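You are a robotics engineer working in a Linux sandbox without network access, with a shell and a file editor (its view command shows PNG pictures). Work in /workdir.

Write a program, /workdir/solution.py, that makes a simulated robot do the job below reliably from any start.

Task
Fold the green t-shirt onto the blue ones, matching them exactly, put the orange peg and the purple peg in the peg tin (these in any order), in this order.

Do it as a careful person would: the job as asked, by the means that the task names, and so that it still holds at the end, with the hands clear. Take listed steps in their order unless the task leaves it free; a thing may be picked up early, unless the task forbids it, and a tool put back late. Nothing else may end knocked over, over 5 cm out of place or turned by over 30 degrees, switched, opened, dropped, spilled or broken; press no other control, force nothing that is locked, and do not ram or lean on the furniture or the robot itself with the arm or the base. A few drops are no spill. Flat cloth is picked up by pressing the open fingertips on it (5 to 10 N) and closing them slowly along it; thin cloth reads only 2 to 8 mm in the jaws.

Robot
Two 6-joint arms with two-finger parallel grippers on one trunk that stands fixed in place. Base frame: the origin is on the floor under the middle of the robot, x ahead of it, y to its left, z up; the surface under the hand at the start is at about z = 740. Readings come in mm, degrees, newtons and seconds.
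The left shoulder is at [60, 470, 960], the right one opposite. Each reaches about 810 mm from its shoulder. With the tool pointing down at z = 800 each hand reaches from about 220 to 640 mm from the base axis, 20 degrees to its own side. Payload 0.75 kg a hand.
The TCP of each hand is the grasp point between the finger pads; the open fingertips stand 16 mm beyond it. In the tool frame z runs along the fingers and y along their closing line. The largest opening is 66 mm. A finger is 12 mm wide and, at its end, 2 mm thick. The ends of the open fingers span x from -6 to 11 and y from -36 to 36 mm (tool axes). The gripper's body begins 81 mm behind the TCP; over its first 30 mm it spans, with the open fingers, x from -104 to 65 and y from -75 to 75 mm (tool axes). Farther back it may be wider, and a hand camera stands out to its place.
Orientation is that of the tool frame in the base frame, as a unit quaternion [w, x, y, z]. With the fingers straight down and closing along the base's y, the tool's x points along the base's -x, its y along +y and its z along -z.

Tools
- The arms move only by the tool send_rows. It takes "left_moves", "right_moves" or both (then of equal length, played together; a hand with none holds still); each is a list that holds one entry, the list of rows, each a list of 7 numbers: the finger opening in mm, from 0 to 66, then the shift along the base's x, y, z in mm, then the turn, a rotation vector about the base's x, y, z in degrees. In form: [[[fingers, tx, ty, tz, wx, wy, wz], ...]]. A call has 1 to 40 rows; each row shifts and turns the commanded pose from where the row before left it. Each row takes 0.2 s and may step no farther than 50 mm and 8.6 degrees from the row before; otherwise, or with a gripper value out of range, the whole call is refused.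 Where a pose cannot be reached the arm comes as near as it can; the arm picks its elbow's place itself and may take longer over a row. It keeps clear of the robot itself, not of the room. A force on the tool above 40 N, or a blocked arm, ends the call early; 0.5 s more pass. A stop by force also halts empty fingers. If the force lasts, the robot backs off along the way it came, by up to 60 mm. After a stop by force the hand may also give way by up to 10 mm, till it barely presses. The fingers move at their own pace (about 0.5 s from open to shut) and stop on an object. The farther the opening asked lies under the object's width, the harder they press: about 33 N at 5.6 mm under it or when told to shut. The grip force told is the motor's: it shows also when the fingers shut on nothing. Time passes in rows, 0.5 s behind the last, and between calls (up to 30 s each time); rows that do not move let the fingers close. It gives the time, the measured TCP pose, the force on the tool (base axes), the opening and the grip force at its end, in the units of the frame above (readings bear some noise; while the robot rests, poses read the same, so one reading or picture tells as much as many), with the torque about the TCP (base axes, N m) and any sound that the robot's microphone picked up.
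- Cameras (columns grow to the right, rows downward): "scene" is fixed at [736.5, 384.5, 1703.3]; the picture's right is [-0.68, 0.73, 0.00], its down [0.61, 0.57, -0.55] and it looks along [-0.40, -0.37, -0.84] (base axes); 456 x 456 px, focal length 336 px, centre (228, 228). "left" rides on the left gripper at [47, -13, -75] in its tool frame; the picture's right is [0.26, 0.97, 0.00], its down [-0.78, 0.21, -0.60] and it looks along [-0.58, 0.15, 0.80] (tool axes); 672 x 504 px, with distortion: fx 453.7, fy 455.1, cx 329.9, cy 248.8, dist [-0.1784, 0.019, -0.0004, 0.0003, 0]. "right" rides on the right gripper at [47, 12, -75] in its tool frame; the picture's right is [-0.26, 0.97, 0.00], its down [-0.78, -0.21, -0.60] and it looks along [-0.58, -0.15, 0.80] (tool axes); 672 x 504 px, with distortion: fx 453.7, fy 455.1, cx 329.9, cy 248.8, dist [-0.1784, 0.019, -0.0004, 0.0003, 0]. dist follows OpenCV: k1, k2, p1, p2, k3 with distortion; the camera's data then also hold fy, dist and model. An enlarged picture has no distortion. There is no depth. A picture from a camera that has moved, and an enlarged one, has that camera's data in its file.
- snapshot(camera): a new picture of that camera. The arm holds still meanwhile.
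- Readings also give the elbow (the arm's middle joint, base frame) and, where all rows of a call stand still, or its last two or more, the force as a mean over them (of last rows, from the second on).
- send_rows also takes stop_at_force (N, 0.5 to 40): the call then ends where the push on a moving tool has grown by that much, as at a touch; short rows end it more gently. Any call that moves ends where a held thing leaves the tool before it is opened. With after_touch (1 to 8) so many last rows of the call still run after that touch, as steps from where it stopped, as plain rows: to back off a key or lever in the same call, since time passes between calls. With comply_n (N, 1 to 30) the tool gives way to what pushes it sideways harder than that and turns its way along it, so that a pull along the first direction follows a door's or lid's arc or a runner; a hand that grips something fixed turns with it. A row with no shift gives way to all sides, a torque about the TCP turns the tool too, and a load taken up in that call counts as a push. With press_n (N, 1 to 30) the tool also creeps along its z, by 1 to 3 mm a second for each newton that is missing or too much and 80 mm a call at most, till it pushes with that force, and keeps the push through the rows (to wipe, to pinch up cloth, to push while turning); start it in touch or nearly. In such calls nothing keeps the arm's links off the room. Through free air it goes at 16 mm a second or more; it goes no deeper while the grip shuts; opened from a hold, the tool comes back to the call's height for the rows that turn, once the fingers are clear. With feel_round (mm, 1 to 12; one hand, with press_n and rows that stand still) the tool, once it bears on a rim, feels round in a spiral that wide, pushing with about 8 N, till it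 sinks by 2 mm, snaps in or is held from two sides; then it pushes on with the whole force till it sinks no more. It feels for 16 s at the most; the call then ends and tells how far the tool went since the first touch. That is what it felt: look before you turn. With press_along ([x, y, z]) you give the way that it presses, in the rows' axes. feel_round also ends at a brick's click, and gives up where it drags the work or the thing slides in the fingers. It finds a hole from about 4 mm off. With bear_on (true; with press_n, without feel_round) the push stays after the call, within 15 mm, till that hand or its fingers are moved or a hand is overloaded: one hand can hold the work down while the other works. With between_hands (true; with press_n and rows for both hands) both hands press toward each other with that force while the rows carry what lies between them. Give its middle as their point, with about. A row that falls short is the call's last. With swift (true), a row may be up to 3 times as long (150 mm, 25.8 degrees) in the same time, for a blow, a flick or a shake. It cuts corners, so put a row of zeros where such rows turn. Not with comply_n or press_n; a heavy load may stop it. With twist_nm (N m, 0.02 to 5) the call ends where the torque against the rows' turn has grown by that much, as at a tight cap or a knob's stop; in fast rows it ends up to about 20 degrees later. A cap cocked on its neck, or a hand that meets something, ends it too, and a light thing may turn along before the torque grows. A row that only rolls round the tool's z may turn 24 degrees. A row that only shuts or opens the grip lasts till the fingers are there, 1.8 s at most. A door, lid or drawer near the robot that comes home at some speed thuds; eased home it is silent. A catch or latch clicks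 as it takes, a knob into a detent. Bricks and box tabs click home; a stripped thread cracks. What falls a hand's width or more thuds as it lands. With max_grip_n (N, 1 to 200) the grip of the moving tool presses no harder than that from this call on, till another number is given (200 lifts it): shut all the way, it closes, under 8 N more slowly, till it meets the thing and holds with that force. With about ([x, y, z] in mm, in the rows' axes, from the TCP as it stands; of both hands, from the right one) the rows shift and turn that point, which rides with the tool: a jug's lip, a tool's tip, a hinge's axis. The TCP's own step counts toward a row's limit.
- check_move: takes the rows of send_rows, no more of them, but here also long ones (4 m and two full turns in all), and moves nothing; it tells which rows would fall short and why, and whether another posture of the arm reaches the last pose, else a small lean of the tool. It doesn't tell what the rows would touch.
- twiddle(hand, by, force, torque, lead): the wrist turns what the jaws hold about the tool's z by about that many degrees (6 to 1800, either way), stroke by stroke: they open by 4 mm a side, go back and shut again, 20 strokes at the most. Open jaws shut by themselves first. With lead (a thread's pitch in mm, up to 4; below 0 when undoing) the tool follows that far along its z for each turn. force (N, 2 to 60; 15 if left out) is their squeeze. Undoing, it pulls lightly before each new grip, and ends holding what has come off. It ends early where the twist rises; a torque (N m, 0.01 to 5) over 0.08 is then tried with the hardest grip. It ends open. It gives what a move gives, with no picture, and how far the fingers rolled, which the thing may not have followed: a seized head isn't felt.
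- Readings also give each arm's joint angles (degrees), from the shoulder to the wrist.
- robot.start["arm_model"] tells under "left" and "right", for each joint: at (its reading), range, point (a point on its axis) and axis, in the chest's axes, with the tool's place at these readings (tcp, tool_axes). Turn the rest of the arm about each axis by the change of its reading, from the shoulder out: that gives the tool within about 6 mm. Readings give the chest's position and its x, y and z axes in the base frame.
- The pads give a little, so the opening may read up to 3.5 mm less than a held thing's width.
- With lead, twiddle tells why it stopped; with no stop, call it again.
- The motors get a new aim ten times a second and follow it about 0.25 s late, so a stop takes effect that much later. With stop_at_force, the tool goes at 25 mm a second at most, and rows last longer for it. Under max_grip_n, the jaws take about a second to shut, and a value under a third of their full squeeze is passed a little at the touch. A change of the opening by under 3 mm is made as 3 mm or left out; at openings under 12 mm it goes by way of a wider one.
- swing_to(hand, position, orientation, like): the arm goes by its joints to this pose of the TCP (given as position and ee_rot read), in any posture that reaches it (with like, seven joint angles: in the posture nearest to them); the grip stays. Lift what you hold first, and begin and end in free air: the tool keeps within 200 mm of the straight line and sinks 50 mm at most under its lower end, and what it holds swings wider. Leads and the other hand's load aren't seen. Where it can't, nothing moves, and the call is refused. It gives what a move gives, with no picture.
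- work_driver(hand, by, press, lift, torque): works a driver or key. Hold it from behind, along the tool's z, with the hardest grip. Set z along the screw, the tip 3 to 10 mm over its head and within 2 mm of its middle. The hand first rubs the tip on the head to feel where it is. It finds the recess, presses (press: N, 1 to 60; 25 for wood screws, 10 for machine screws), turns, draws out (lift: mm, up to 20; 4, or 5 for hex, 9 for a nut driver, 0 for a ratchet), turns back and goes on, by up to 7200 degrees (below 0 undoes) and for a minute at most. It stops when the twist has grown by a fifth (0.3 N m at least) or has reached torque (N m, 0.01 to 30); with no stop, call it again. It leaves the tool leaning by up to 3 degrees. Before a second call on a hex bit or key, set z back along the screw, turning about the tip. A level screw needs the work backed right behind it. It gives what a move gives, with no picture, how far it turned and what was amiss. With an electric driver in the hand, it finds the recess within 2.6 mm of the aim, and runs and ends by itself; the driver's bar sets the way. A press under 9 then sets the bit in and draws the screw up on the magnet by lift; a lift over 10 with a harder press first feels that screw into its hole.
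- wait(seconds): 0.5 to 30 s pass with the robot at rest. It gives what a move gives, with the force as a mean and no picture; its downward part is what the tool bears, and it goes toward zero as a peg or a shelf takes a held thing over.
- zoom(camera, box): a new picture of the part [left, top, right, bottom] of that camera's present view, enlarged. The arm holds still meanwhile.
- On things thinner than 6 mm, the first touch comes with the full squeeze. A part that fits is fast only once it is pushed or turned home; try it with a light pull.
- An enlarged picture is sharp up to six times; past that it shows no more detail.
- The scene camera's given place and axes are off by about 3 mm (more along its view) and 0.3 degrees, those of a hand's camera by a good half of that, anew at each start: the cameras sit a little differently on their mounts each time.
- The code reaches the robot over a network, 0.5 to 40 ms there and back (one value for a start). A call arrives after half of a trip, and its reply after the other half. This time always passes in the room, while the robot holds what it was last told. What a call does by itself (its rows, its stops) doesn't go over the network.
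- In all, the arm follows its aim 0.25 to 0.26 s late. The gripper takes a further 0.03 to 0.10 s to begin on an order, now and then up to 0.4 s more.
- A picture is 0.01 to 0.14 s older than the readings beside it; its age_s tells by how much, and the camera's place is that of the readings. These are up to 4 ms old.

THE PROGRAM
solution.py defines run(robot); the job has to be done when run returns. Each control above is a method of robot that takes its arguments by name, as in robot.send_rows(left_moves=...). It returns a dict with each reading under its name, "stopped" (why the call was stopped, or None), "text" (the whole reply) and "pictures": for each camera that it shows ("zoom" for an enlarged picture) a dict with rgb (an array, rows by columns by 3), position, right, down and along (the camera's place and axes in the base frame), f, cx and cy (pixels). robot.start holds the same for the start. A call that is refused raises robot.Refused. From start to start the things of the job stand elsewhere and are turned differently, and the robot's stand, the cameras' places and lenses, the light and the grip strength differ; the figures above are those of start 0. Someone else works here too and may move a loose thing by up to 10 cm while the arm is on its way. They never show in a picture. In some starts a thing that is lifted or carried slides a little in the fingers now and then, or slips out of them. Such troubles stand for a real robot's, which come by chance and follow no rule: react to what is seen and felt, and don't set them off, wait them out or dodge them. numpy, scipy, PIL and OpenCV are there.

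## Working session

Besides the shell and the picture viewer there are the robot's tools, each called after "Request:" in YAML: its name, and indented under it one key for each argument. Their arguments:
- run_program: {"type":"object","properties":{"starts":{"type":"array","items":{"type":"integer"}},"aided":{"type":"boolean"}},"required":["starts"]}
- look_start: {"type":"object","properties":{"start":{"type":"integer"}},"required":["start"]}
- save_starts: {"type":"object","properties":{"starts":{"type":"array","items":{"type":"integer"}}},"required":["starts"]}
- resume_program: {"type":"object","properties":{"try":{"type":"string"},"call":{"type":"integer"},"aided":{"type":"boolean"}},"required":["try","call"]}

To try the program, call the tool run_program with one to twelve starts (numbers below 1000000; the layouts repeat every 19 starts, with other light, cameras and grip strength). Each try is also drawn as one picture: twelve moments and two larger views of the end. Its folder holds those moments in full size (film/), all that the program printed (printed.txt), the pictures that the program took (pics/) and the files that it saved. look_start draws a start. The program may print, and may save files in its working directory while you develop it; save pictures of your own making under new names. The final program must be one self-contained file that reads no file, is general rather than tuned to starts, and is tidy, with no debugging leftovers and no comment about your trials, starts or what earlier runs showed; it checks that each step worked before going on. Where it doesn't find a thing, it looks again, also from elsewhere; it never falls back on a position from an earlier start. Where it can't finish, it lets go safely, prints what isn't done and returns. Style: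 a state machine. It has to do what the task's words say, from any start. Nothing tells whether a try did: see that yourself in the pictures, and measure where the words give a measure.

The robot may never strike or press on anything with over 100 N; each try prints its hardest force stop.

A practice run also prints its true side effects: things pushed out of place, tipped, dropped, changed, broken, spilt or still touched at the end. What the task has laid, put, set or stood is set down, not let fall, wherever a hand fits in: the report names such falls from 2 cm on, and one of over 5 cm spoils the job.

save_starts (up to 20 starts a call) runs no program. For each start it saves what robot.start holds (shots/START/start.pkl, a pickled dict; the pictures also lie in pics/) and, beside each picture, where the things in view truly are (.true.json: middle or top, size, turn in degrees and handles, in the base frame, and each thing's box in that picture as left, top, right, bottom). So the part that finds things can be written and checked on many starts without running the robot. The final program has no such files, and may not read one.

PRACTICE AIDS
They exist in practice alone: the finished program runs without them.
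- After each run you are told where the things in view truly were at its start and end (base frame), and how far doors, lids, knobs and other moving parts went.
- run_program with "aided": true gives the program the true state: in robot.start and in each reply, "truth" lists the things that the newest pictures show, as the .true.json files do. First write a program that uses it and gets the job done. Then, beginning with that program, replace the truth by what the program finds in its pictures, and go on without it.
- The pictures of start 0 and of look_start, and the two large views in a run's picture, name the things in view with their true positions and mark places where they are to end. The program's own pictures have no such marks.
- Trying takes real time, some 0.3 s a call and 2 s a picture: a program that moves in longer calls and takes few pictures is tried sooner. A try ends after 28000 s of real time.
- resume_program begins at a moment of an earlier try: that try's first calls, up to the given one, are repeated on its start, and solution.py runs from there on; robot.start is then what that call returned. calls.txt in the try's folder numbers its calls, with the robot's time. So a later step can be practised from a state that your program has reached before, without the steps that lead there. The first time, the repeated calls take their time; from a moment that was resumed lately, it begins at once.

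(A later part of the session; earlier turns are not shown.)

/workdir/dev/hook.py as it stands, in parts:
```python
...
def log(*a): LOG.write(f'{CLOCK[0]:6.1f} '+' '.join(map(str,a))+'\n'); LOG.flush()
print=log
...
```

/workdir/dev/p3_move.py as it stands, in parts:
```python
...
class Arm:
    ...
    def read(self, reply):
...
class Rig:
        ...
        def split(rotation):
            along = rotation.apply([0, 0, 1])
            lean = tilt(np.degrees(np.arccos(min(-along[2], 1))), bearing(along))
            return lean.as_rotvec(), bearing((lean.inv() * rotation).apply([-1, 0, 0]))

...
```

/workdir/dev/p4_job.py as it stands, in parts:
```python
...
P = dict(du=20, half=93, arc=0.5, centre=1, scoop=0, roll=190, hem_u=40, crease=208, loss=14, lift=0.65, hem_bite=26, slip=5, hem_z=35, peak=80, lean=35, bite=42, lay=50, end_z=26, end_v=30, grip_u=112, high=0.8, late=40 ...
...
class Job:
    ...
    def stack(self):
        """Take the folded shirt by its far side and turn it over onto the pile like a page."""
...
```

```bash
cd /workdir; cat dev/p3_move.py dev/hook.py dev/e.py dev/mk.sh dev/seq.py dev/wid.py dev/sep.py
```

```text
# ---------------------------------------------------------------- moving

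FINGERTIPS = np.array([0.0, 0.0, 16.0])                 # from the TCP, in tool axes
CAMERA = np.array([47.0, 0.0, -75.0])
WRIST_BEHIND_TIPS, WRIST_REACH = 216.0, 584.0
JOINTS = [0, 1, 3, 4, 5, 6]                             # those of the seven readings that move
DEAD_BAND = np.array([0.2, 1.25, 0.9, 0.1, 0.4, 0.1])   # how far each joint trails its command
HAND_CORNERS = np.array([(x, y, z) for z in (-97, -127) for x, y in
                         ((25, 75), (25, -75), (-25, 75), (-25, -75), (65, 0), (-104, 0))])


@dataclass
class Step:
    """Where a hand's fingertips go next; what is left out stays as it is."""
    tip: np.ndarray = None
    turn: Rotation = None
    opening: float = None
    rows: int = 1         # at least so many
    stride: float = 35.0  # mm a row at most


class Arm:
    """One arm: its readings, and rows that allow for its soft, sticking joints."""

    def __init__(self, hand, start):
        model, chest = start["arm_model"][hand], np.array(start["chest position"])
        self.hand = hand
        self.zero = np.array(model["at"])[JOINTS]
        self.limits = np.array(model["range"])[JOINTS]
        self.pivots = np.array(model["point"])[JOINTS] + chest
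        self.axes = np.array(model["axis"])[JOINTS]
        self.axes /= np.linalg.norm(self.axes, axis=1)[:, None]
        self.tcp = np.array(model["tcp"]) + chest
        self.tool = Rotation.from_matrix(np.array(model["tool_axes"]).T).as_matrix()
        self.shoulder = self.pivots[1]
        self.read(start)
        self.opening = float(np.clip(self.width, 0, 66))
        self.start_afresh()

    def read(self, reply):
        w, x, y, z = reply[self.hand + "_ee_rot"]
        self.turn = Rotation.from_quat([x, y, z, w])
        self.tip = np.array(reply[self.hand + "_position"]) + self.turn.apply(FINGERTIPS)
        self.width = reply[self.hand + "_width"]
        self.push = reply[self.hand + "_wrist_force"][2]
        self.joints = self.solve(self.tip, self.turn,
                                 np.array(reply[self.hand + "_joint angles"])[JOINTS])

    def start_afresh(self):
        """Take the measured pose for the commanded one, as the robot does after a stop."""
        self.aim, self.aim_turn, self.aim_joints = self.tip.copy(), self.turn, self.joints.copy()
        self.sent, self.sent_turn = self.tip - self.turn.apply(FINGERTIPS), self.turn
        self.slack, self.bias, self.behind = np.zeros(6), np.zeros(6), False

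    def forward(self, joints):
        """The TCP, the tool's axes and the Jacobian at these joint angles."""
        turn, shift, axes, pivots = np.eye(3), np.zeros(3), [], []
        own_turns = Rotation.from_rotvec(self.axes * np.radians(joints - self.zero)[:, None])
        for axis, pivot, own in zip(self.axes, self.pivots, own_turns.as_matrix()):
            axes.append(turn @ axis)
            pivots.append(turn @ pivot + shift)
            shift, turn = shift + turn @ (pivot - own @ pivot), turn @ own
        tcp, axes = turn @ self.tcp + shift, np.array(axes)
        return tcp, turn @ self.tool, np.vstack([np.cross(axes, tcp - pivots).T, 200 * axes.T])

    def solve(self, tip, turn, joints):
        """Joint angles for a pose of the fingertips, found from these on."""
        goal, goal_axes = tip - turn.apply(FINGERTIPS), turn.as_matrix()
        for _ in range(30):
            tcp, axes, jacobian = self.forward(joints)
            miss = np.r_[goal - tcp, 200 * Rotation.from_matrix(goal_axes @ axes.T).as_rotvec()]
            if np.linalg.norm(miss) < 0.1:
                break
            step = np.degrees(np.linalg.solve(jacobian.T @ jacobian + 25 * np.eye(6),
                                              jacobian.T @ miss))
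            joints = joints + step * min(1, 15 / np.abs(step).max())
            joints = np.clip(joints, self.limits[:, 0] + 3, self.limits[:, 1] - 3)
        return joints

    def heading(self, tip):
        return bearing(tip - self.shoulder)

    def within_reach(self, tip, turn):
        """The pose, leaned away from the shoulder as far as it takes to reach tip, or nearly."""
        heading = self.heading(tip)
        for effort in range(80):
            near, leaned = tip - max(effort - 54, 0) * way(heading), tilt(min(effort, 54), heading) * turn
            wrist = near - leaned.apply([0, 0, WRIST_BEHIND_TIPS])
            if np.linalg.norm(wrist - self.shoulder) <= WRIST_REACH:
                return near, leaned
        raise Trouble(f"the {self.hand} hand cannot reach {np.round(tip)}")

    def give(self):
        """By how many mm a newton of downward push bends the arm at its aim."""
        return (np.linalg.norm((self.aim - self.shoulder)[:2]) / 550) ** 3

    def row(self, tip, turn, opening):
        """The row that takes the fingertips on to this pose."""
        joints = self.solve(*self.within_reach(tip, turn), self.aim_joints)
        self.slack = np.clip(self.slack + (joints - self.aim_joints) / 0.4, -1, 1)
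        self.aim, self.aim_turn, self.aim_joints, self.opening = tip, turn, joints, opening
        tcp, axes, _ = self.forward(joints + DEAD_BAND * self.slack + self.bias)
        shift = tcp - self.sent
        twist = (Rotation.from_matrix(axes) * self.sent_turn.inv()).as_rotvec(degrees=True)
        excess = max(np.linalg.norm(shift) / 49.5, np.linalg.norm(twist) / 8.5, 1)
        shift, twist, self.behind = shift / excess, twist / excess, excess > 1
        self.sent = self.sent + shift
        self.sent_turn = Rotation.from_rotvec(twist, degrees=True) * self.sent_turn
        return [float(value) for value in (opening, *shift, *twist)]

    def rows_needed(self, step):
        far = 0 if step.tip is None else np.linalg.norm(step.tip - self.aim)
        angle = 0 if step.turn is None else np.degrees((step.turn * self.aim_turn.inv()).magnitude())
        return int(np.ceil(max(step.rows, far / step.stride, angle / 7)))

    def rows(self, step, count):
        tip, turn, opening = self.aim, self.aim_turn, self.opening
        shift = np.zeros(3) if step.tip is None else step.tip - tip
        twist = np.zeros(3) if step.turn is None else (step.turn * turn.inv()).as_rotvec()
        widening = 0 if step.opening is None else step.opening - opening
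        return [self.row(tip + t * shift, Rotation.from_rotvec(t * twist) * turn, opening + t * widening)
                for t in np.arange(1, count + 1) / count]

    def note_press(self):
        """A press has moved the command: it now lies below the touch by the arm's give."""
        sunk = UP * (self.tip[2] - max(self.push - 3, 0) * self.give() - self.aim[2])
        self.aim, self.sent = self.aim + sunk, self.sent + sunk
        self.aim_joints = self.solve(*self.within_reach(self.aim, self.aim_turn), self.aim_joints)

    def hides(self, tip, eye, points):
        """The share of the points that the arm would hide from eye, pointing down at tip."""
        out, wrist = way(self.heading(tip)), tip + WRIST_BEHIND_TIPS * UP
        span = wrist - self.shoulder
        apart = np.linalg.norm(span)
        rise = (UP * (span @ out) - out * span[2]) / apart
        elbow = self.shoulder + span / 2 + rise * np.sqrt(max(303 ** 2 - apart ** 2 / 4, 0))
        parts = [(p, 60) for a, b in ((self.shoulder, elbow), (elbow, wrist))
                 for p in np.linspace(a, b, 7)]
        parts += [(tip + 35 * UP, 50), (tip + 120 * UP, 95), (tip + 125 * UP + 80 * out, 55)]
        rays = (points - eye) / np.linalg.norm(points - eye, axis=1)[:, None]
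        return np.any([np.linalg.norm(np.cross(rays, p - eye), axis=1) < r for p, r in parts], 0).mean()


def clears_body(tip, turn):
    """Whether the gripper keeps off the robot's trunk in this pose."""
    corners = tip + turn.apply(HAND_CORNERS)
    return not np.any((corners[:, 0] < BODY_FRONT + 18) & (corners[:, 2] < BODY_HEIGHTS[1] + 18))


class Rig:
    """Both arms and the cameras."""

    def __init__(self, robot):
        self.robot = robot
        self.scene = robot.start["pictures"]["scene"]
        self.arm = {hand: Arm(hand, robot.start) for hand in SIDE}

    def play(self, paths, settle=False, press=None):
        """Play a list of steps for each hand. False if the robot stopped early.

        With settle, the miss at the end, in free air, is allowed for in later moves.
        With press, the tool keeps pushing down with that many newtons.
        """
        arms = [self.arm[hand] for hand in paths]
        rows = {arm.hand: [] for arm in arms}
        for steps in zip_longest(*paths.values(), fillvalue=Step()):
            count = max(arm.rows_needed(step) for arm, step in zip(arms, steps))
            for arm, step in zip(arms, steps):
                rows[arm.hand] += arm.rows(step, count)
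        while any(arm.behind for arm in arms):
            for arm in arms:
                rows[arm.hand] += arm.rows(Step(), 1)
        options = {"press_n": press, "press_along": [0, 0, -1]} if press else {}
        for first in range(0, len(rows[arms[0].hand]), 40):
            moves = {hand + "_moves": [own[first:first + 40]] for hand, own in rows.items()}
            reply = self.robot.send_rows(**moves, **options)
            for arm in self.arm.values():
                arm.read(reply)
            if reply["stopped"]:
                for arm in arms:
                    arm.start_afresh()
                return False
        for arm in arms:
            if press:
                arm.note_press()
            elif settle and np.abs(arm.aim_joints - arm.joints).max() < 4:
                arm.bias += 0.7 * np.clip(arm.aim_joints - arm.joints, -2, 2)
        return True

    def move(self, hand, *steps, **options):
        return self.play({hand: steps}, **options)

    def route(self, hand, tip, turn, opening=None, height=110.0):
        """Steps that go over everything on the table to a pose in free air."""
        arm = self.arm[hand]
        level = max(TABLE + height, min(arm.aim[2], tip[2]))
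        steps = []
        if np.linalg.norm((tip - arm.aim)[:2]) > 60:
            if arm.aim[2] < level - 5:
                steps.append(Step(np.r_[arm.aim[:2], level]))
            over = np.r_[tip[:2], max(level, tip[2])]
            steps += self.swing(arm, steps[0].tip if steps else arm.aim, over, turn)
        return steps + [Step(tip, turn, opening, rows=2, stride=25)]

    def follow(self, routes):
        if routes and not self.play(routes, settle=True):
            raise Trouble("an arm was stopped on its way")

    def travel(self, hand, *pose, **options):
        self.follow({hand: self.route(hand, *pose, **options)})

    @staticmethod
    def swing(arm, start, end, turn):
        """Steps along a line that turn the wrist the way its range allows."""
        def split(rotation):
            along = rotation.apply([0, 0, 1])
            lean = tilt(np.degrees(np.arccos(min(-along[2], 1))), bearing(along))
            return lean.as_rotvec(), bearing((lean.inv() * rotation).apply([-1, 0, 0]))

        (lean0, yaw0), (lean1, yaw1) = split(arm.aim_turn), split(turn)
        rolled = arm.heading(start) + SIDE[arm.hand] * arm.aim_joints[-1]
        yaw0 = rolled + wrap(yaw0 - rolled)
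        yaw1 = arm.heading(end) + wrap(yaw1 - arm.heading(end))
        count = 1 + int(abs(yaw1 - yaw0) // 60)
        return [Step(start + t * (end - start), Rotation.from_rotvec(lean0 + t * (lean1 - lean0))
                     * fingers_down(yaw0 + t * (yaw1 - yaw0)), stride=45)
                for t in np.arange(1, count + 1) / count]

    def park(self, region, hands=tuple(SIDE)):
        """Raise the hands to their own sides, where they hide least of a region."""
        points = np.array([spot(x, y, 10) for x in np.linspace(*region[:2], 9)
                           for y in np.linspace(*region[2:], 9)])
        routes = {}
        for hand in hands:
            arm = self.arm[hand]
            places = [arm.shoulder - 20 * UP + reach * way(SIDE[hand] * angle)
                      for angle in (-45, -20, 0, 20, 45) for reach in (330, 430)]
            place = min(places, key=lambda p: arm.hides(p, self.scene["position"], points)
                        + np.linalg.norm(p - arm.aim) / 50000)
            if np.linalg.norm(place - arm.aim) > 1:
                routes[hand] = self.route(hand, place, fingers_down(arm.heading(place)))
        self.follow(routes)

    def scene_view(self, region, height):
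        corners = project(self.scene, [spot(x, y, height) for x in region[:2] for y in region[2:]])
        size = np.array(self.scene["rgb"].shape[1::-1])
        low, high = np.clip(corners.min(0), 0, size), np.clip(corners.max(0), 0, size)
        half = np.clip((high - low).max(), 60, size.min()) / 2
        middle = np.clip((low + high) / 2, half, size - half)
        box = [int(edge) for edge in (*(middle - half), *(middle + half))]
        return TopView(self.robot.zoom(camera="scene", box=box)["pictures"]["zoom"], region, height)

    def overhead_view(self, hand, region, height):
        """The view from a hand's camera held straight over the middle of a region."""
        middle = spot(np.mean(region[:2]), np.mean(region[2:]), height + 370)
        yaw = self.arm[hand].heading(middle) + SIDE[hand] * 150
        turn = fingers_down(yaw, 33, yaw + 180)
        self.travel(hand, middle + turn.apply(FINGERTIPS - CAMERA), turn, opening=66)
        return self.hand_view(hand, region, height)

    def hand_view(self, hand, region, height):
        return TopView(self.robot.snapshot(camera=hand)["pictures"][hand], region, height)



# ======== dev hooks
import os, re, pickle, glob, time, traceback, json
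from PIL import Image
np.set_printoptions(precision=0, suppress=True, linewidth=200)
START=int(re.search(r'start(\d+)',os.getcwd()).group(1)); VAR=START//19
LOG=open('log.txt','w'); CLOCK=[0.]; TRUTH={}; NV=[0]; JOB=[None]
def log(*a): LOG.write(f'{CLOCK[0]:6.1f} '+' '.join(map(str,a))+'\n'); LOG.flush()
print=log
class Spy:
    def __init__(s,robot): s.r=robot; s.start=robot.start; s.Refused=robot.Refused; s.n=0; s.take(s.start)
    def take(s,r):
        CLOCK[0]=r.get('clock',CLOCK[0]); s.last=r; seen={}
        for o in r.get('truth') or []:
            if o['name'] not in seen or o.get('centre',[0,0,0])[2]>seen[o['name']].get('centre',[0,0,0])[2]: seen[o['name']]=o
        TRUTH.update(seen); return r
    def __getattr__(s,k):
        f=getattr(s.r,k)
        def g(**kw): s.n+=1; return s.take(f(**kw))
        return g
def wrapf(obj,name,after):
    f=getattr(obj,name) if not isinstance(obj,dict) else obj[name]
    def g(*a,**k):
        r=f(*a,**k); after(r,*a,**k); return r
    if isinstance(obj,dict): obj[name]=g
    else: setattr(obj,name,g)
import sys
def caller():
    f=sys._getframe(2); out=[]
    while f and len(out)<2:
        if f.f_code.co_name not in ('g','move','play','<lambda>','views','find','<dictcomp>','follow'): out.append(f.f_code.co_name)
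        f=f.f_back
    return '<'.join(out)
def _play(r,s,paths,**k):
    for h in paths:
        a=s.arm[h]; log(f"  {caller()} {h[0]} tip={a.tip} e={a.tip-a.aim} Fz={a.push:.0f} w={a.width}{' press' if k.get('press') else ''}",'' if r else 'STOP '+s.robot.last['stopped'][:130])
wrapf(Rig,'play',_play)
def save(v,name,polys=(),pts=None):
    im=v.rgb.copy()
    for Q in polys: cv2.polylines(im,[np.int32((Q-v.corner)[:,::-1])],True,(255,255,255),1)
    if pts is not None and len(pts): q=np.int32(pts-v.corner); im[q[:,0],q[:,1]]=(255,0,255)
    NV[0]+=1; Image.fromarray(im[::-1,::-1]).save(f'top_{NV[0]:02d}_{name}.png')
def fr(f): return 'None' if f is None else f'({f.x:.0f},{f.y:.0f},{f.yaw:.1f})'
def tshirt():
    o=TRUTH.get('green t-shirt')
    return '' if not o else f"| true hem {o['own_corners'][0]} {o['own_corners'][1]} neck {o['neck']} top {o['top_z']}".replace('.0','')
def tblue():
    o=TRUTH.get('folded blue t-shirt')
    return '' if not o else f"blue {o['centre'][:2]} {o['yaw']}".replace('.0','')
def _solid(r,v,c,solid,yaws=None):
    o=TRUTH.get({'blue':'folded blue t-shirt','red':'peg tin'}.get(c,c+' peg'),{})
    log('SEE',c,'hand' if v.eye[2]<1300 else 'scene',fr(r),'| true',o.get('centre'),o.get('yaw'))
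    if r is None or v.eye[2]<1300 or c=='blue': save(v,c,[v.silhouette(solid,r)] if r else [])
def _shirt(r,v,shape,sizes,heights):
    name='end' if v.z>780 else shape.__name__[:-6]
    if r is None: log('SEE',name,None); save(v,name); return
    log('SEE',name,fr(r.frame),r.shape[:2].ravel()[1:] if sizes else '',f'share {r.share:.2f}',tshirt())
    polys=[r.outline()]
    if name=='end' and JOB[0].pile:
        p=JOB[0].pile; polys=[p.to_base(np.array([(114.5,94.5),(114.5,-94.5),(-114.5,-94.5),(-114.5,94.5)]))]
        q=p.to_own(shirt_rim(v)); log('   END centre on pile',p.to_own(r.frame.at(0,0)),f'yaw {r.frame.yaw-p.yaw:.1f}','extent',q.min(0),q.max(0),tblue())
    save(v,name,polys)
def _shift(r,v,rim,outline): log('SEE shift',r); save(v,'shift',[outline+(r[:2] if r is not None else 0)],rim)
def _edge(r,v,edge,inward): log('SEE edge',r if r is None else round(r)); save(v,'shift',[Frame(*edge[:2],inward).to_base([(r or 0,-40),(r or 0,40)])],shirt_rim(v))
G=globals(); wrapf(G,'see_edge',_edge); wrapf(G,'see_solid',_solid); wrapf(G,'see_shirt',_shirt); wrapf(G,'see_shift',_shift)
wrapf(Job,'hem_astray',lambda r,s:log('ASTRAY',round(r),tshirt()))
def _note(s,name):
    a=s.rig.arm['right']; uv=project(s.rig.scene,a.tip-[0,0,min(80,a.tip[2]-760)]); d=s.rig.scene['f']*210/np.linalg.norm(a.tip-s.rig.scene['position']); d=min(d,227); uv=np.clip(uv,d,456-d)
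    r=s.rig.robot.zoom(camera='scene',box=[int(x) for x in (*(uv-d),*(uv+d))]); NV[0]+=1
    Image.fromarray(r['pictures']['zoom']['rgb']).save(f'top_{NV[0]:02d}_{name}.png'); log('NOTE',name,tshirt(),tblue())
Job.note=_note
def mark(job,state):
    d=dict(clock=CLOCK[0],state=state.name,scene=job.rig.scene,arms={h:dict(a.__dict__) for h,a in job.rig.arm.items()},
           job={k:(('F',v.x,v.y,v.yaw) if isinstance(v,Frame) else ('S',v.frame.x,v.frame.y,v.frame.yaw,v.shape) if isinstance(v,Shirt) else v) for k,v in job.__dict__.items() if k!='rig'})
    pickle.dump(d,open(f'mark_{job.rig.robot.n}.pkl','wb')); log('STATE',state.name,'call',job.rig.robot.n)
for _s in State:
    if hasattr(Job,_s.name.lower()):
        def _mk(st,f):
            def g(s):
                if st.name in STOP_AT: raise Trouble('dev stop')
                mark(s,st); return f(s)
            return g
        setattr(Job,_s.name.lower(),_mk(_s,getattr(Job,_s.name.lower())))
STOP_AT=[]; FIRST=[State.CLEAR_PEGS]
def run(robot):
    spy=Spy(robot)
    try:
        setup(); log({k:v for k,v in P.items()})
        if spy.start['clock']>0.5:
            d=min((pickle.load(open(f,'rb')) for f in glob.glob(f'/workdir/runs/{RESUME[0]}_start{START}/mark_*.pkl')),key=lambda d:abs(d['clock']-spy.start['clock']))
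            job=Job.__new__(Job); job.rig=Rig.__new__(Rig); job.rig.robot=spy; job.rig.scene=d['scene']; job.rig.arm={}
            for h,a in d['arms'].items(): job.rig.arm[h]=Arm.__new__(Arm); job.rig.arm[h].__dict__.update(a)
            for k,v in d['job'].items():
                setattr(job,k,Frame(*v[1:]) if isinstance(v,tuple) and v[0]=='F' else Shirt(Frame(*v[1:4]),v[4],1) if isinstance(v,tuple) and v[0]=='S' else v)
            FIRST[0]=State[d['state']]; log('resumed',d['clock'],d['state'])
        else: job=Job(spy)
        JOB[0]=job; job.run(FIRST[0]); log('FINISHED')
    except Trouble as t: log('TROUBLE',t)
    except Exception: log(traceback.format_exc()[-900:])
RESUME=['*']
def setup():
    STOP_AT.append('FETCH_PEG')
    V=[dict(lean=6,bite=52),dict(lean=6,bite=40),dict(lean=20,bite=50)]
    L=[172,191,210,175,194,213,176,195,214,180,199,218]
    if START in L: P.update(V[L.index(START)%3])
cd /workdir; cat dev/p1_base.py dev/p2_see.py dev/p3_move.py dev/p4_job.py > dev/main.py; cat dev/main.py dev/hook.py dev/e.py > solution.py; python3 -m py_compile solution.py; date
"""python3 dev/seq.py RUN starts(comma or -) width name[:index] ...  -> pics/v.png"""
import sys,glob,os,re; sys.path.insert(0,'/workdir/dev')
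from view import *
n=sys.argv[1]; runs=sorted(glob.glob(f'/workdir/runs/{n}_*'),key=lambda d:int(re.search(r'start(\d+)',d).group(1)))
if sys.argv[2]!='-': runs=[d for d in runs if re.search(r'start(\d+)',d).group(1) in sys.argv[2].split(',')]
w,_,cols=sys.argv[3].partition('x'); fs=[]
for d in runs:
    T=sorted(glob.glob(d+'/top_*.png'))
    for a in sys.argv[4:]:
        name,_,i=a.partition(':'); c=[t for t in T if t.endswith('_'+name+'.png')]
        try: im=np.array(Image.open(c[int(i or 0)]).convert('RGB'))
        except IndexError: im=np.zeros((9,10,3),np.uint8)
        if name in('packet','strip','one_side'):
            g=(im[...,1].astype(int)>im[...,0]*1.15)&(im[...,1].astype(int)>im[...,2]*1.15); P=np.argwhere(g)
            if len(P):
                c=np.median(P,0).astype(int); h=170 if name=='packet' else 260; im=np.pad(im,((h,h),(h,h),(0,0)))[c[0]:c[0]+2*h,c[1]:c[1]+2*h]
        im=cv2.resize(im,(int(w),int(w)),interpolation=cv2.INTER_AREA)
        if a==sys.argv[4]: cv2.putText(im,re.search(r'start(\d+)',d).group(1),(3,16),0,.55,(0,0,0),2)
        fs.append(im)
sheet(fs,'/workdir/pics/v.png',w=int(w),n=int(cols or len(sys.argv)-4))
import sys,glob,re,os; sys.path.insert(0,'/workdir/dev')
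from view import *
def mask(f):
    im=np.array(Image.open(f).convert('RGB')); h=cv2.cvtColor(cv2.GaussianBlur(im,(0,0),1),cv2.COLOR_RGB2HSV)
    m=np.uint8((h[...,0]>36)&(h[...,0]<85)&(h[...,1]>45)&(h[...,2]>20)); m=cv2.morphologyEx(m,cv2.MORPH_CLOSE,np.ones((5,5)))
    c=max(cv2.findContours(m,0,1)[0],key=cv2.contourArea); return cv2.drawContours(m*0,[c],-1,1,-1)>0
def widths(f,fr):
    m=mask(f); r=np.where(m.any(1))[0]; return [int(m[int(r[-1]-t*(r[-1]-r[0]))].sum()) for t in fr],r[-1]-r[0]
for d in sorted(glob.glob(f'/workdir/runs/{sys.argv[1]}_*'),key=lambda d:int(d.split('start')[1])):
    L=open(d+'/log.txt').read(); P=eval(L.split('\n')[0][7:]); out=[]
    for n,fr in (('strip',(.07,.2,.45,.7,.88)),('packet',(.15,.5,.75)),('end',(.15,.5,.75))):
        T=sorted(glob.glob(f'{d}/top_*_{n}.png'))
        if T: out.append(f'{n} {widths(T[-1 if n!="packet" else 0],fr)}'.replace('np.int64',''))
    print(d.split('start')[1],{k:P[k] for k in sys.argv[2:]},*out,re.findall(r'SEE strip \S+ (\[.*?\])',L)[-1:])
"""python3 dev/sep.py RUN keys: true gap between the hem corners at each stage"""
import sys,glob,re,ast,numpy as np
for d in sorted(glob.glob(f'/workdir/runs/{sys.argv[1]}_*'),key=lambda d:int(re.search(r'start(\d+)',d).group(1))):
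    L=open(d+'/log.txt').read().split('\n'); P=ast.literal_eval(L[0][7:]); out=[]
    for name in ('SEE strip','SEE packet','SEE end'):
        for l in L:
            m=re.search(r'true hem (\[.*?\]) (\[.*?\]) neck (\[.*?\]) top (\d+)',l)
            if name in l and m:
                a,b,n=[np.array(ast.literal_eval(m.group(i))) for i in (1,2,3)]
                out.append(f"{name[4:]} sep {np.linalg.norm((a-b)[:2]):.0f} dx {a[0]-n[0]:.0f},{b[0]-n[0]:.0f} dy {a[1]-n[1]:.0f},{b[1]-n[1]:.0f} top {m.group(4)}"); break
    print(d.split('start')[1],[P[k] for k in sys.argv[2:]],' | '.join(out))
```

```bash
cd /workdir; python3 dev/seq.py 027 172,191,210,175,194,213 190x9 strip halved packet packet:-1 grabbed over laid end end:1; python3 dev/wid.py 027 lean bite; grep -h -E "ASTRAY" runs/027_*/log.txt
```

```text
172 {'lean': 6, 'bite': 52} strip ([158, 164, 171, 175, 182], (442)) packet ([195, 198, 203], (233)) end ([172, 236, 264], (226)) ['[ 81. 428.  94.]']
175 {'lean': 6, 'bite': 52} strip ([145, 147, 157, 165, 171], (434)) packet ([177, 187, 185], (222)) end ([119, 190, 190], (234)) ['[ 77. 428.  94.]']
176 {'lean': 6, 'bite': 52} strip ([162, 163, 167, 170, 175], (434)) packet ([185, 205, 208], (231)) end ([191, 213, 217], (226)) ['[ 85. 428.  93.]']
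180 {'lean': 6, 'bite': 52} strip ([131, 136, 153, 165, 176], (448)) packet ([164, 170, 178], (237)) end ([185, 191, 194], (233)) ['[ 66. 429.  92.]']
191 {'lean': 6, 'bite': 40} strip ([150, 156, 158, 171, 179], (445)) packet ([172, 175, 182], (231)) end ([122, 217, 208], (229)) ['[ 76. 428.  93.]']
194 {'lean': 6, 'bite': 40} strip ([143, 144, 156, 170, 178], (451)) packet ([181, 188, 180], (235)) end ([95, 186, 182], (231)) ['[ 68. 430.  90.]']
195 {'lean': 6, 'bite': 40} strip ([166, 165, 158, 159, 121], (429)) packet ([181, 202, 205], (253)) end ([184, 205, 166], (206)) ['[ 84. 436.  74.]']
199 {'lean': 6, 'bite': 40} strip ([152, 150, 155, 168, 174], (424)) packet ([189, 196, 196], (243)) end ([132, 212, 242], (312)) ['[ 71. 432.  84.]']
210 {'lean': 20, 'bite': 50} strip ([147, 153, 164, 177, 189], (449)) packet ([202, 201, 189], (222)) end ([215, 217, 234], (225)) ['[ 68. 427.  96.]']
213 {'lean': 20, 'bite': 50} strip ([146, 147, 154, 162, 169], (442)) packet ([170, 182, 177], (225)) end ([107, 190, 195], (224)) ['[ 74. 430.  89.]']
214 {'lean': 20, 'bite': 50} strip ([163, 166, 171, 171, 174], (446)) packet ([190, 198, 195], (233)) end ([200, 212, 224], (251)) ['[ 85. 430.  90.]']
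218 {'lean': 20, 'bite': 50} strip ([160, 157, 160, 171, 177], (441)) packet ([189, 191, 190], (233)) end ([211, 197, 205], (235)) ['[ 79. 429.  92.]']
 116.5 ASTRAY 0 | true hem [546, -23, 865] [602, 50, 822] neck [633, -13, 742] top 876
  85.7 ASTRAY 0 | true hem [536, -45, 844] [561, 29, 882] neck [641, 2, 742] top 897
 108.0 ASTRAY 0 | true hem [528, -35, 844] [601, 57, 828] neck [636, -8, 742] top 883
  83.0 ASTRAY 0 | true hem [558, -35, 879] [540, 40, 860] neck [642, -4, 742] top 894
  85.1 ASTRAY 0 | true hem [536, -24, 865] [562, 26, 835] neck [630, -12, 742] top 884
  83.9 ASTRAY 0 | true hem [535, -36, 845] [563, 40, 879] neck [644, 8, 742] top 895
 127.5 ASTRAY 0 | true hem [509, -33, 821] [531, 60, 849] neck [650, -18, 742] top 866
  89.6 ASTRAY 0 | true hem [536, -66, 860] [515, 29, 839] neck [649, -19, 742] top 875
  83.3 ASTRAY 0 | true hem [542, -6, 863] [618, 49, 825] neck [624, -12, 742] top 884
  86.8 ASTRAY 0 | true hem [539, -23, 847] [570, 32, 876] neck [645, -5, 742] top 895
 109.3 ASTRAY 0 | true hem [535, -14, 842] [597, 44, 838] neck [633, -25, 742] top 880
  89.4 ASTRAY 0 | true hem [561, -55, 870] [535, 46, 857] neck [647, -19, 742] top 881
```

View /workdir/pics/v.png

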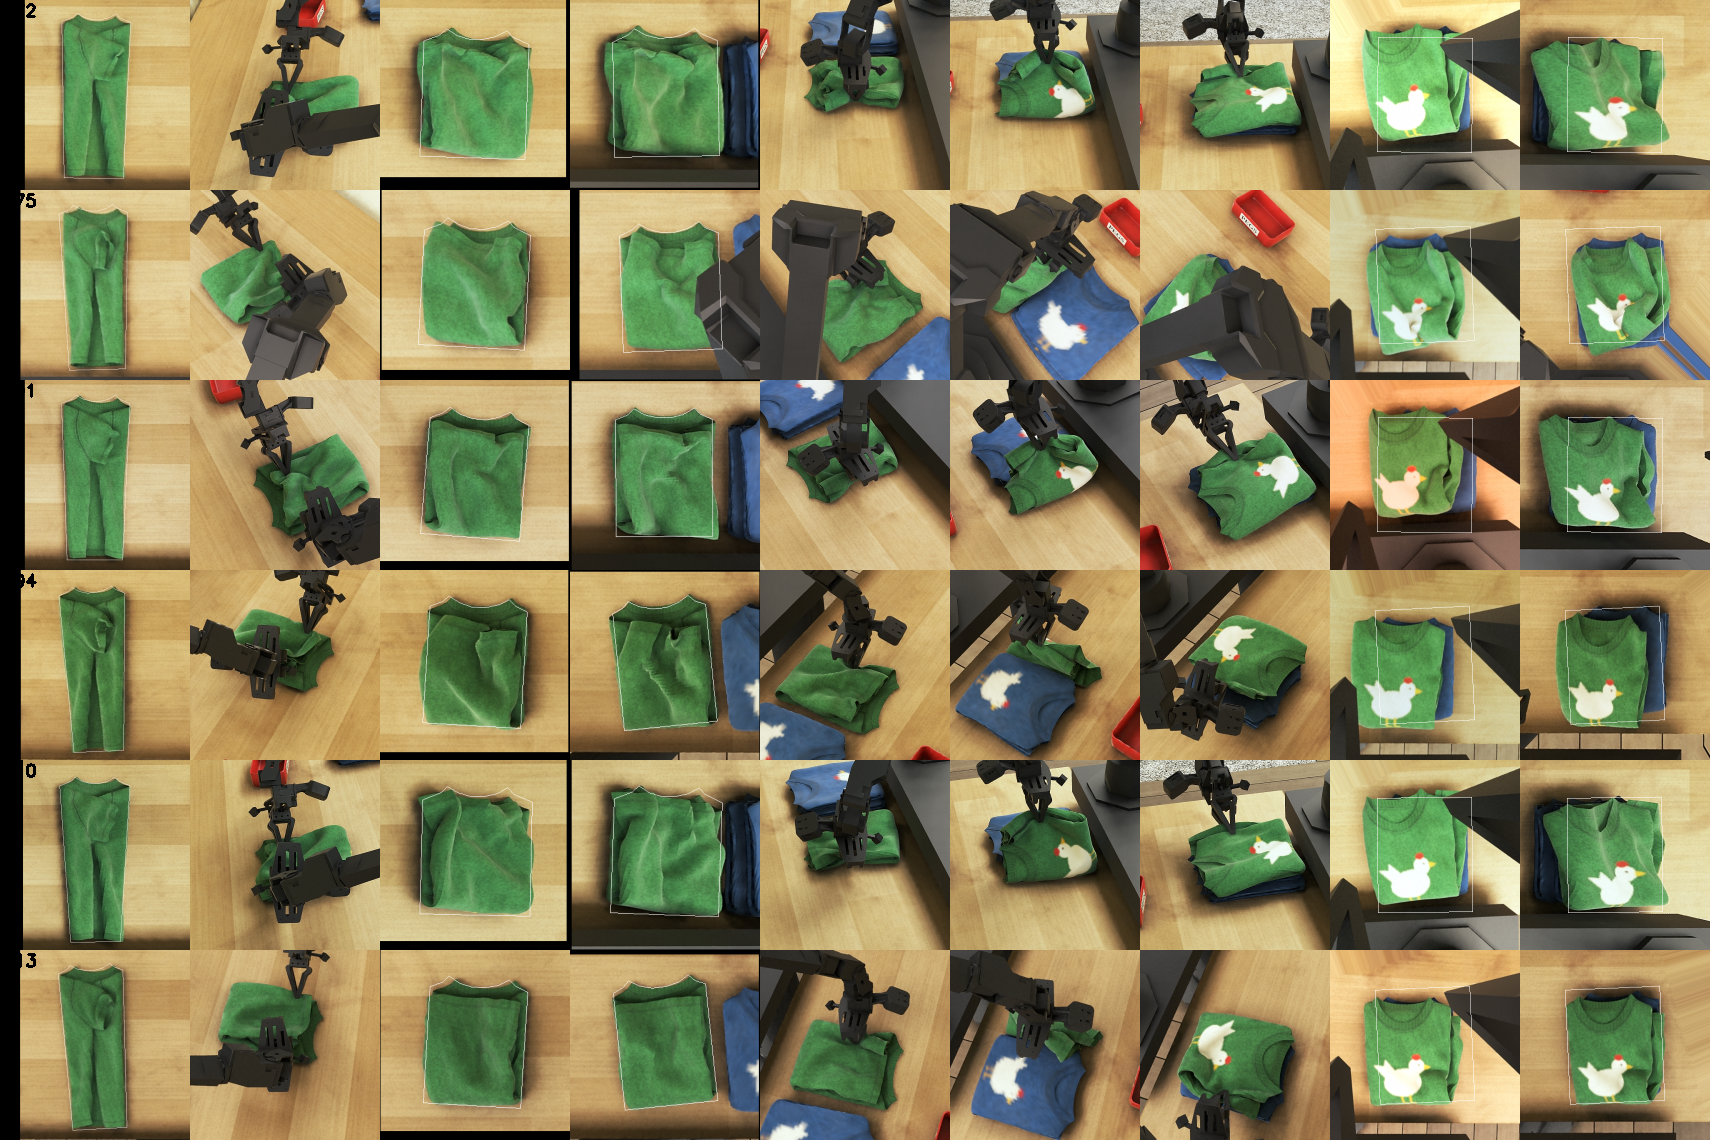

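```bash
cd /workdir; cat runs/027_start172/log.txt | cut -c1-220 | tail -80; ls runs/027_start172
```

```text
  54.9   touch_down<pinch r tip=[ 545. -247.  749.] e=[4. 0. 2.] Fz=2 w=44.3 
  56.4   touch_down<pinch r tip=[ 549. -245.  744.] e=[8. 2. 6.] Fz=9 w=43.9 press 
  58.1   pinch<fold_side r tip=[ 551. -223.  743.] e=[9. 2. 3.] Fz=6 w=3.4 press 
  62.2   fold_side<fold_right r tip=[572.  41. 765.] e=[ 2.  2. -7.] Fz=2 w=3.2 
  64.6   fold_side<fold_right r tip=[540.  38. 824.] e=[ -3.  -2. -18.] Fz=-2 w=35.2 
  67.5   park<find_shirt r tip=[ 470. -324.  940.] e=[ 6. -1. -0.] Fz=0 w=35.2 
  67.5 SEE one_side (213,10,-1.5) [166. 264. 167.] share 1.00 | true hem [231, -57, 756] [223, 171, 742] neck [647, 1, 742] top 768
  67.5 STATE FOLD_LEFT call 42
  71.5   travel<hover l tip=[547. 255. 794.] e=[ -9.   5. -11.] Fz=2 w=43.8 
  72.4   hover<pinch l tip=[545. 255. 766.] e=[-11.   4. -14.] Fz=0 w=43.8 
  72.4 SEE shift [1. 1. 0.]
  73.8   touch_down<pinch l tip=[552. 253. 742.] e=[-5.  1. -5.] Fz=1 w=43.9 
  75.3   touch_down<pinch l tip=[555. 252. 741.] e=[-2.  0.  5.] Fz=8 w=43.7 press 
  77.0   pinch<fold_side l tip=[564. 230. 741.] e=[ 7. -0.  5.] Fz=8 w=2.5 press 
  81.0   fold_side<fold_left l tip=[566. -35. 763.] e=[-4.  1. -9.] Fz=2 w=2.2 
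  83.1   fold_side<fold_left l tip=[541. -40. 837.] e=[ 1. -4. -5.] Fz=-2 w=35.2 
  87.8   park<find_shirt l tip=[302. 710. 944.] e=[9. 7. 4.] Fz=-1 w=35.2 
  87.8 SEE strip (215,12,-1.0) [ 81. 428.  94.] share 0.98 | true hem [235, -54, 755] [236, 73, 746] neck [649, -2, 742] top 767
  87.8 STATE FOLD_HEM call 52
  90.8   travel<hover r tip=[253. -67. 804.] e=[-5.  1. -4.] Fz=2 w=46.8 
  91.8   hover<pinch r tip=[255. -67. 781.] e=[-3.  1. -2.] Fz=2 w=46.8 
  91.8 SEE edge 18
  93.1   touch_down<pinch r tip=[265. -44. 752.] e=[7. 6. 2.] Fz=2 w=46.8 
  94.6   touch_down<pinch r tip=[266. -41. 745.] e=[8. 9. 4.] Fz=9 w=46.4 press 
  96.4   pinch<fold_hem r tip=[264. -20. 746.] e=[9. 7. 4.] Fz=9 w=7.4 press 
  98.7   fold_hem<run r tip=[264. -22. 757.] e=[ 3. 10.  1.] Fz=1 w=6.4 
 102.4   travel<hover l tip=[261.  96. 804.] e=[ 0.  6. -4.] Fz=2 w=46.8 
 103.3   hover<pinch l tip=[259.  94. 781.] e=[-2.  4. -1.] Fz=2 w=46.8 
 103.3 SEE edge -11
 104.7   touch_down<pinch l tip=[262. 103. 750.] e=[0. 2. 0.] Fz=3 w=46.8 
 106.2   touch_down<pinch l tip=[262. 103. 742.] e=[1. 1. 6.] Fz=17 w=47.5 press 
 108.0   pinch<fold_hem l tip=[260.  73. 743.] e=[ 4. -6.  3.] Fz=10 w=3.0 press 
 110.5   fold_hem<run l tip=[263.  80. 753.] e=[ 0. -4. -3.] Fz=1 w=2.8 
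 116.5   fold_hem<run r tip=[535. -36. 845.] e=[4. 0. 1.] Fz=1 w=6.2 
 116.5   fold_hem<run l tip=[535.  75. 842.] e=[ 3. -4. -2.] Fz=2 w=2.5 
 116.5 NOTE falling | true hem [546, -23, 866] [602, 51, 822] neck [633, -13, 742] top 877 blue [307, -436] -89
 116.5 SEE edge None
 116.5 ASTRAY 0 | true hem [546, -23, 865] [602, 50, 822] neck [633, -13, 742] top 876
 119.0   fold_hem<run r tip=[578. -35. 773.] e=[ 2.  2. -2.] Fz=2 w=6.2 
 119.0   fold_hem<run l tip=[580.  75. 772.] e=[ 1. -3. -3.] Fz=2 w=2.4 
 119.0 NOTE halved | true hem [603, -33, 770] [624, 75, 754] neck [633, -13, 742] top 792 blue [307, -436] -89
 122.1   fold_hem<run r tip=[ 579. -118.  857.] e=[-3. -1. -8.] Fz=-2 w=24.2 
 122.1   fold_hem<run l tip=[586. 156. 857.] e=[-1. -1. -8.] Fz=-2 w=24.4 
 122.1 STATE BRING_ALONGSIDE call 72
 128.5   park<bring_alongside l tip=[471. 619. 943.] e=[7. 2. 3.] Fz=2 w=24.4 
 128.5   park<bring_alongside r tip=[ 488. -474.  937.] e=[-2. -4. -3.] Fz=-0 w=24.2 
 128.5 SEE blue scene (301,-431,-0.3) | true [307.0, -436.0, 771.0] -89.0
 130.9   park<find_shirt l tip=[369. 776. 942.] e=[5. 2. 2.] Fz=-1 w=24.4 
 130.9 SEE packet (530,-1,-1.9) [94. 91. 94.] share 0.84 | true hem [608, -52, 765] [625, 71, 753] neck [632, -20, 742] top 782
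 134.2   travel<bring_alongside r tip=[533.   2. 808.] e=[ 3.  3. -2.] Fz=1 w=65.8 
 135.6   touch_down<bring_alongside r tip=[531.   1. 761.] e=[1. 2. 2.] Fz=1 w=65.8 
 137.1   touch_down<bring_alongside r tip=[533.   3. 756.] e=[2. 3. 9.] Fz=8 w=65.8 press 
 142.8   bring_alongside<run r tip=[ 309. -223.  748.] e=[11. 13.  2.] Fz=12 w=65.8 press 
 144.2   bring_alongside<run r tip=[ 315. -220.  814.] e=[ 6.  3. -6.] Fz=-3 w=65.8 
 144.2 STATE BRING_ALONGSIDE call 81
 145.7   park<find_shirt r tip=[ 296. -237.  937.] e=[ 2. -1. -3.] Fz=-2 w=65.8 
 145.7 SEE packet (307,-232,0.9) [94. 91. 94.] share 0.87 | true hem [388, -273, 762] [400, -156, 753] neck [409, -248, 742] top 780
 145.7 STATE STACK call 83
 148.2   travel<hover r tip=[ 303. -158.  818.] e=[ -1.  -1. -11.] Fz=1 w=65.8 
 149.2   hover<pinch r tip=[ 303. -156.  798.] e=[-1.  1. -5.] Fz=2 w=65.8 
 149.2 SEE edge -16
 150.8   touch_down<pinch r tip=[ 310. -132.  753.] e=[7. 9. 3.] Fz=2 w=65.8 
 152.3   touch_down<pinch r tip=[ 310. -130.  744.] e=[ 7. 10.  5.] Fz=15 w=64.3 press 
 154.0   pinch<stack r tip=[ 311. -162.  745.] e=[ 7. 11.  2.] Fz=10 w=8.4 press 
 154.0 NOTE grabbed | true hem [391, -266, 760] [390, -145, 751] neck [410, -241, 742] top 782 blue [307, -436] -89
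 158.0   stack<run r tip=[ 300. -325.  849.] e=[ 0.  1. -8.] Fz=-2 w=7.0 
 158.0 NOTE over | true hem [389, -293, 765] [372, -300, 839] neck [404, -290, 773] top 883 blue [307, -436] -89
 160.3   stack<run r tip=[ 302. -419.  843.] e=[ 5.  5. -6.] Fz=-0 w=6.2 
 160.3 NOTE leaning | true hem [386, -330, 769] [375, -403, 838] neck [397, -342, 785] top 882 blue [307, -436] -89
 161.9   stack<run r tip=[ 312. -484.  803.] e=[15. -6. -5.] Fz=2 w=6.1 
 161.9 NOTE laid | true hem [385, -345, 789] [388, -470, 807] neck [399, -373, 788] top 851 blue [307, -436] -89
 164.6   stack<run r tip=[ 300. -546.  918.] e=[ 2. -6. -1.] Fz=-3 w=24.1 
 164.6 STATE SQUARE_UP call 97
 169.9   travel<overhead_view r tip=[ 295. -420. 1063.] e=[-14.   4.   0.] Fz=-2 w=66.0 
 169.9 SEE end (329,-409,6.4) [97. 90. 97.] share 0.72 | true hem [385, -344, 789] [391, -474, 799] neck [402, -372, 790] top 826
 169.9    END centre on pile [28. 22.] yaw 6.7 extent [-96. -90.] [143. 126.] blue [307, -436] -89
 176.1   park<square_up r tip=[ 377. -358.  935.] e=[ 7. -1. -5.] Fz=-1 w=66.0 
 176.1 SEE end (306,-400,9.8) [108.  86. 108.] share 0.58 | true hem [385, -344, 789] [391, -474, 799] neck [402, -372, 790] top 826
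 176.1    END centre on pile [ 5. 31.] yaw 10.2 extent [-115. -110.] [115. 169.] blue [307, -436] -89
 176.1 TROUBLE dev stop
calls.txt
film
film.png
log.txt
mark_0.pkl
mark_10.pkl
mark_27.pkl
mark_32.pkl
mark_42.pkl
mark_5.pkl
mark_52.pkl
mark_72.pkl
mark_81.pkl
mark_83.pkl
mark_97.pkl
pics
printed.txt
solution.py
top_01_open.png
top_02_open.png
top_03_purple.png
top_04_open.png
top_05_shift.png
top_06_one_side.png
top_07_shift.png
top_08_strip.png
top_09_shift.png
top_10_shift.png
top_11_falling.png
top_12_shift.png
top_13_halved.png
top_14_blue.png
top_15_packet.png
top_16_packet.png
top_17_shift.png
top_18_grabbed.png
top_19_over.png
top_20_leaning.png
top_21_laid.png
top_22_end.png
top_23_end.png
```

```bash
cd /workdir; cat > dev/stg.py <<'E'
"""python3 dev/stg.py RUN keys: hem middle minus neck (in y) and hem gap at each stage; end neck vs pile"""
import sys,glob,re,ast,numpy as np
for d in sorted(glob.glob(f'/workdir/runs/{sys.argv[1]}_*'),key=lambda d:(int(d.split('start')[1])%19,int(d.split('start')[1]))):
    L=open(d+'/log.txt').read().split('\n'); P=ast.literal_eval(L[0][7:]); out=[]
    for name,i,tag in (('SEE strip',0,'S'),('NOTE halved',0,'H'),('SEE packet',0,'P'),('SEE packet',-1,'P2'),('NOTE grabbed',0,'G'),('NOTE laid',0,'L'),('SEE end',-1,'E')):
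        c=[l for l in L if name in l and 'true hem' in l]
        if not c: continue
        m=re.search(r'true hem (\[.*?\]) (\[.*?\]) neck (\[.*?\]) top (\d+)',c[i])
        a,b,n=[np.array(ast.literal_eval(m.group(i))) for i in (1,2,3)]
        out.append(f"{tag} {(a[1]+b[1])/2-n[1]:+3.0f}/{np.linalg.norm((a-b)[:2]):3.0f}")
    B=re.findall(r'blue (\[.*?\]) (-?[\d.]+)','\n'.join(L))
    if B:
        c=np.array(ast.literal_eval(B[-1][0])); y=np.radians(float(B[-1][1])+90); y=(y+np.pi/2)%np.pi-np.pi/2; R=np.array([[np.cos(y),np.sin(y)],[-np.sin(y),np.cos(y)]])
        out.append('| neck %+.0f,%+.0f hem %+.0f,%+.0f top %s'%(*(R@(n[:2]-c)-(100,0)),*(R@((a+b)[:2]/2-c)),m.group(4)))
    w=re.findall(r'pinch<stack.* w=([\d.]+)','\n'.join(L))
    print(d.split('start')[1],int(d.split('start')[1])%19,[P[k] for k in sys.argv[2:]],' '.join(out),'w',*w)
E
python3 dev/stg.py 027 lean bite; python3 dev/stg.py 026 du;  python3 dev/stg.py 025 arc; ls runs/027_start172/pics | head -60
```

```text
172 1 [6, 52] S +12/127 H +34/110 P +30/124 P2 +34/118 G +36/121 L -34/125 E -37/130 | neck -4,+62 hem +81,+26 top 826 w 8.4
191 1 [6, 40] S  +9/116 H +14/ 70 P  +4/ 90 P2  +0/ 89 G  -0/ 87 L -12/ 92 E -16/ 89 | neck -5,+73 hem +66,+56 top 835 w 7.3
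210 1 [20, 50] S  +6/ 95 H +40/ 95 P +29/118 P2 +28/117 G +31/122 L -35/112 E -34/114 | neck -9,+51 hem +93,+17 top 819 w 8.2
175 4 [6, 52] S  -1/116 H  -8/ 86 P -12/100 P2 -18/ 91 G -27/ 76 L  -8/125 E  -8/125 | neck -25,+14 hem +47,+9 top 852 w 8.3
194 4 [6, 40] S -18/103 H  -6/ 82 P -10/ 93 P2 -21/ 76 G -15/ 90 L +22/ 91 E +22/ 91 | neck -12,+26 hem +62,+49 top 813 w 5.5
213 4 [20, 50] S -11/ 88 H +16/ 63 P +15/ 62 P2  +8/ 67 G  +6/ 65 L -46/ 86 E -46/ 87 | neck -10,+17 hem +60,-27 top 840 w 8.4
176 5 [6, 52] S  +3/122 H +24/119 P +22/131 P2 +19/134 G +22/134 L -24/129 E -36/149 | neck -7,+18 hem +66,-21 top 825 w 6.9
195 5 [6, 40] S +27/124 H +28/100 P +26/121 P2 +11/118 G  +8/108 L -20/144 E -22/147 | neck -6,+27 hem +20,-2 top 842 w 6.4
214 5 [20, 50] S +38/ 80 H +58/ 99 P +61/105 P2 +61/107 G +66/109 L -36/ 63 E -64/118 | neck -16,+34 hem +61,-32 top 831 w 6.5
180 9 [6, 52] S -11/102 H +10/ 80 P +12/ 90 P2 +20/ 92 G  +3/ 58 L -36/ 99 E -40/105 | neck +18,+6 hem +89,-35 top 832 w 8.0
199 9 [6, 40] S  -7/106 H  +2/ 95 P  +5/106 P2 +12/103 G  +2/ 90 L -47/129 E -49/133 | neck +22,+30 hem +57,-20 top 826 w 7.0
218 9 [20, 50] S  -4/129 H +14/111 P +12/129 P2 +20/123 G +18/111 L -32/122 E -40/131 | neck +29,+7 hem +95,-34 top 819 w 8.0
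133 0 [10] S -11/ 69 | neck +219,+448 hem -86,+416 top 774 w
152 0 [10] S +12/ 73 H +10/125 P +10/126 P2 +16/ 95 | neck -7,+171 hem +68,+186 top 804 w 0.0 25.0
134 1 [25] S  +5/114 H +29/ 81 P +26/108 P2 +26/106 G +24/107 L -46/123 E -47/122 | neck -8,+92 hem +87,+45 top 850 w 4.7
153 1 [25] S  +9/108 H +30/ 89 P +28/ 97 P2 +25/ 89 G +16/ 73 L -20/119 E -26/119 | neck -1,+80 hem +82,+52 top 823 w 7.6
137 4 [40]  w
156 4 [40]  w
140 7 [55]  w
159 7 [55]  w
141 8 [10] S  +4/ 13 H -10/ 89 P -11/ 94 P2 -14/ 93 G -16/ 92 L +10/110 E +10/109 | neck +12,-5 hem +63,+2 top 825 w 6.5
160 8 [10] S  +5/ 26 H  -5/112 P  -6/114 P2  -7/110 G -10/107 L  +3/124 E  +2/125 | neck +10,-7 hem +71,-7 top 825 w 7.4
142 9 [10] S  -0/  9 | neck +185,+498 hem -97,+491 top 775 w
161 9 [10] S  -8/ 29 H -12/ 83 P -12/ 85 P2  -2/ 84 G  -6/ 83 L  -8/102 E  -8/101 | neck +14,+1 hem +74,-8 top 825 w 7.3
115 1 [0.6] S  +9/100 H +20/105 P +19/104 P2 +20/105 G +20/104 L -105/147 E -106/151 | neck +0,+175 hem +82,+70 top 824 w 5.0
117 3 [0.5] S +20/149 H +11/108 P +12/131 P2  +8/127 G  +6/125 L  +0/137 E  -9/153 | neck -39,-15 hem +24,-24 top 855 w 8.5
118 4 [0.4] S -23/150 H +10/101 P +13/120 P2 +12/119 | neck +4,+211 hem +108,+222 top 805 w 0.0 25.0
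119 5 [0.6] S  -4/158 H +30/115 P +31/135 P2 +50/171 G +46/165 L -134/126 E -135/124 | neck -2,+185 hem +44,+46 top 820 w 5.3
120 6 [0.5] S +29/165 H  -8/ 96 P  -2/121 P2  -3/122 G  -4/119 L -172/139 E -182/151 | neck +5,+215 hem +104,+32 top 815 w 6.2
121 7 [0.55] S  +2/164 H +17/123 P +12/135 P2 +11/136 G +10/133 L -173/188 E -174/190 | neck +9,+205 hem +98,+31 top 814 w 4.4
122 8 [0.6] S +10/157 H +10/129 P  +4/135 P2  +4/137 G  +4/139 L  -4/139 E  -8/147 | neck +1,-6 hem +108,-13 top 831 w 6.7
123 9 [0.5] S -20/142 H  -8/125 P  -9/134 P2  -6/132 G  -6/126 L  -2/147 E  -3/148 | neck +14,+24 hem +93,+21 top 820 w 7.8
126 12 [0.4] S  +8/123 H  +7/ 93 P  +2/115 P2  -0/113 G  -0/111 L  -7/115 E  -8/115 | neck +5,+2 hem +98,-6 top 832 w 7.4
127 13 [0.6] S +35/167 H  -2/141 P  -4/158 P2  -6/155 G  -8/149 L +17/220 E +13/226 | neck +2,+3 hem +95,+16 top 815 w 7.8
128 14 [0.5] S +54/171 H -14/137 P -14/138 P2 -22/135 G -24/134 L +15/166 E +16/167 | neck +6,-7 hem +83,+11 top 820 w 7.4
129 15 [0.55] S  -3/160 H +26/135 P +24/137 P2 +24/137 G +23/130 L -142/163 E -140/173 | neck +8,+188 hem +98,+47 top 821 w 5.2
000_left.json
000_left.png
000_right.json
000_right.png
000_scene.json
000_scene.png
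002_zoom.json
002_zoom.png
005_zoom.json
005_zoom.png
006_zoom.json
006_zoom.png
015_zoom.json
015_zoom.png
018_zoom.json
018_zoom.png
019_zoom.json
019_zoom.png
023_left.json
023_left.png
037_zoom.json
037_zoom.png
039_zoom.json
039_zoom.png
040_zoom.json
040_zoom.png
044_right.json
044_right.png
053_zoom.json
053_zoom.png
056_left.json
056_left.png
066_zoom.json
066_zoom.png
069_right.json
069_right.png
078_left.json
078_left.png
087_zoom.json
087_zoom.png
088_left.json
088_left.png
090_zoom.json
090_zoom.png
094_zoom.json
094_zoom.png
096_zoom.json
096_zoom.png
105_zoom.json
105_zoom.png
108_right.json
108_right.png
113_zoom.json
113_zoom.png
115_zoom.json
115_zoom.png
118_zoom.json
118_zoom.png
120_zoom.json
120_zoom.png
```

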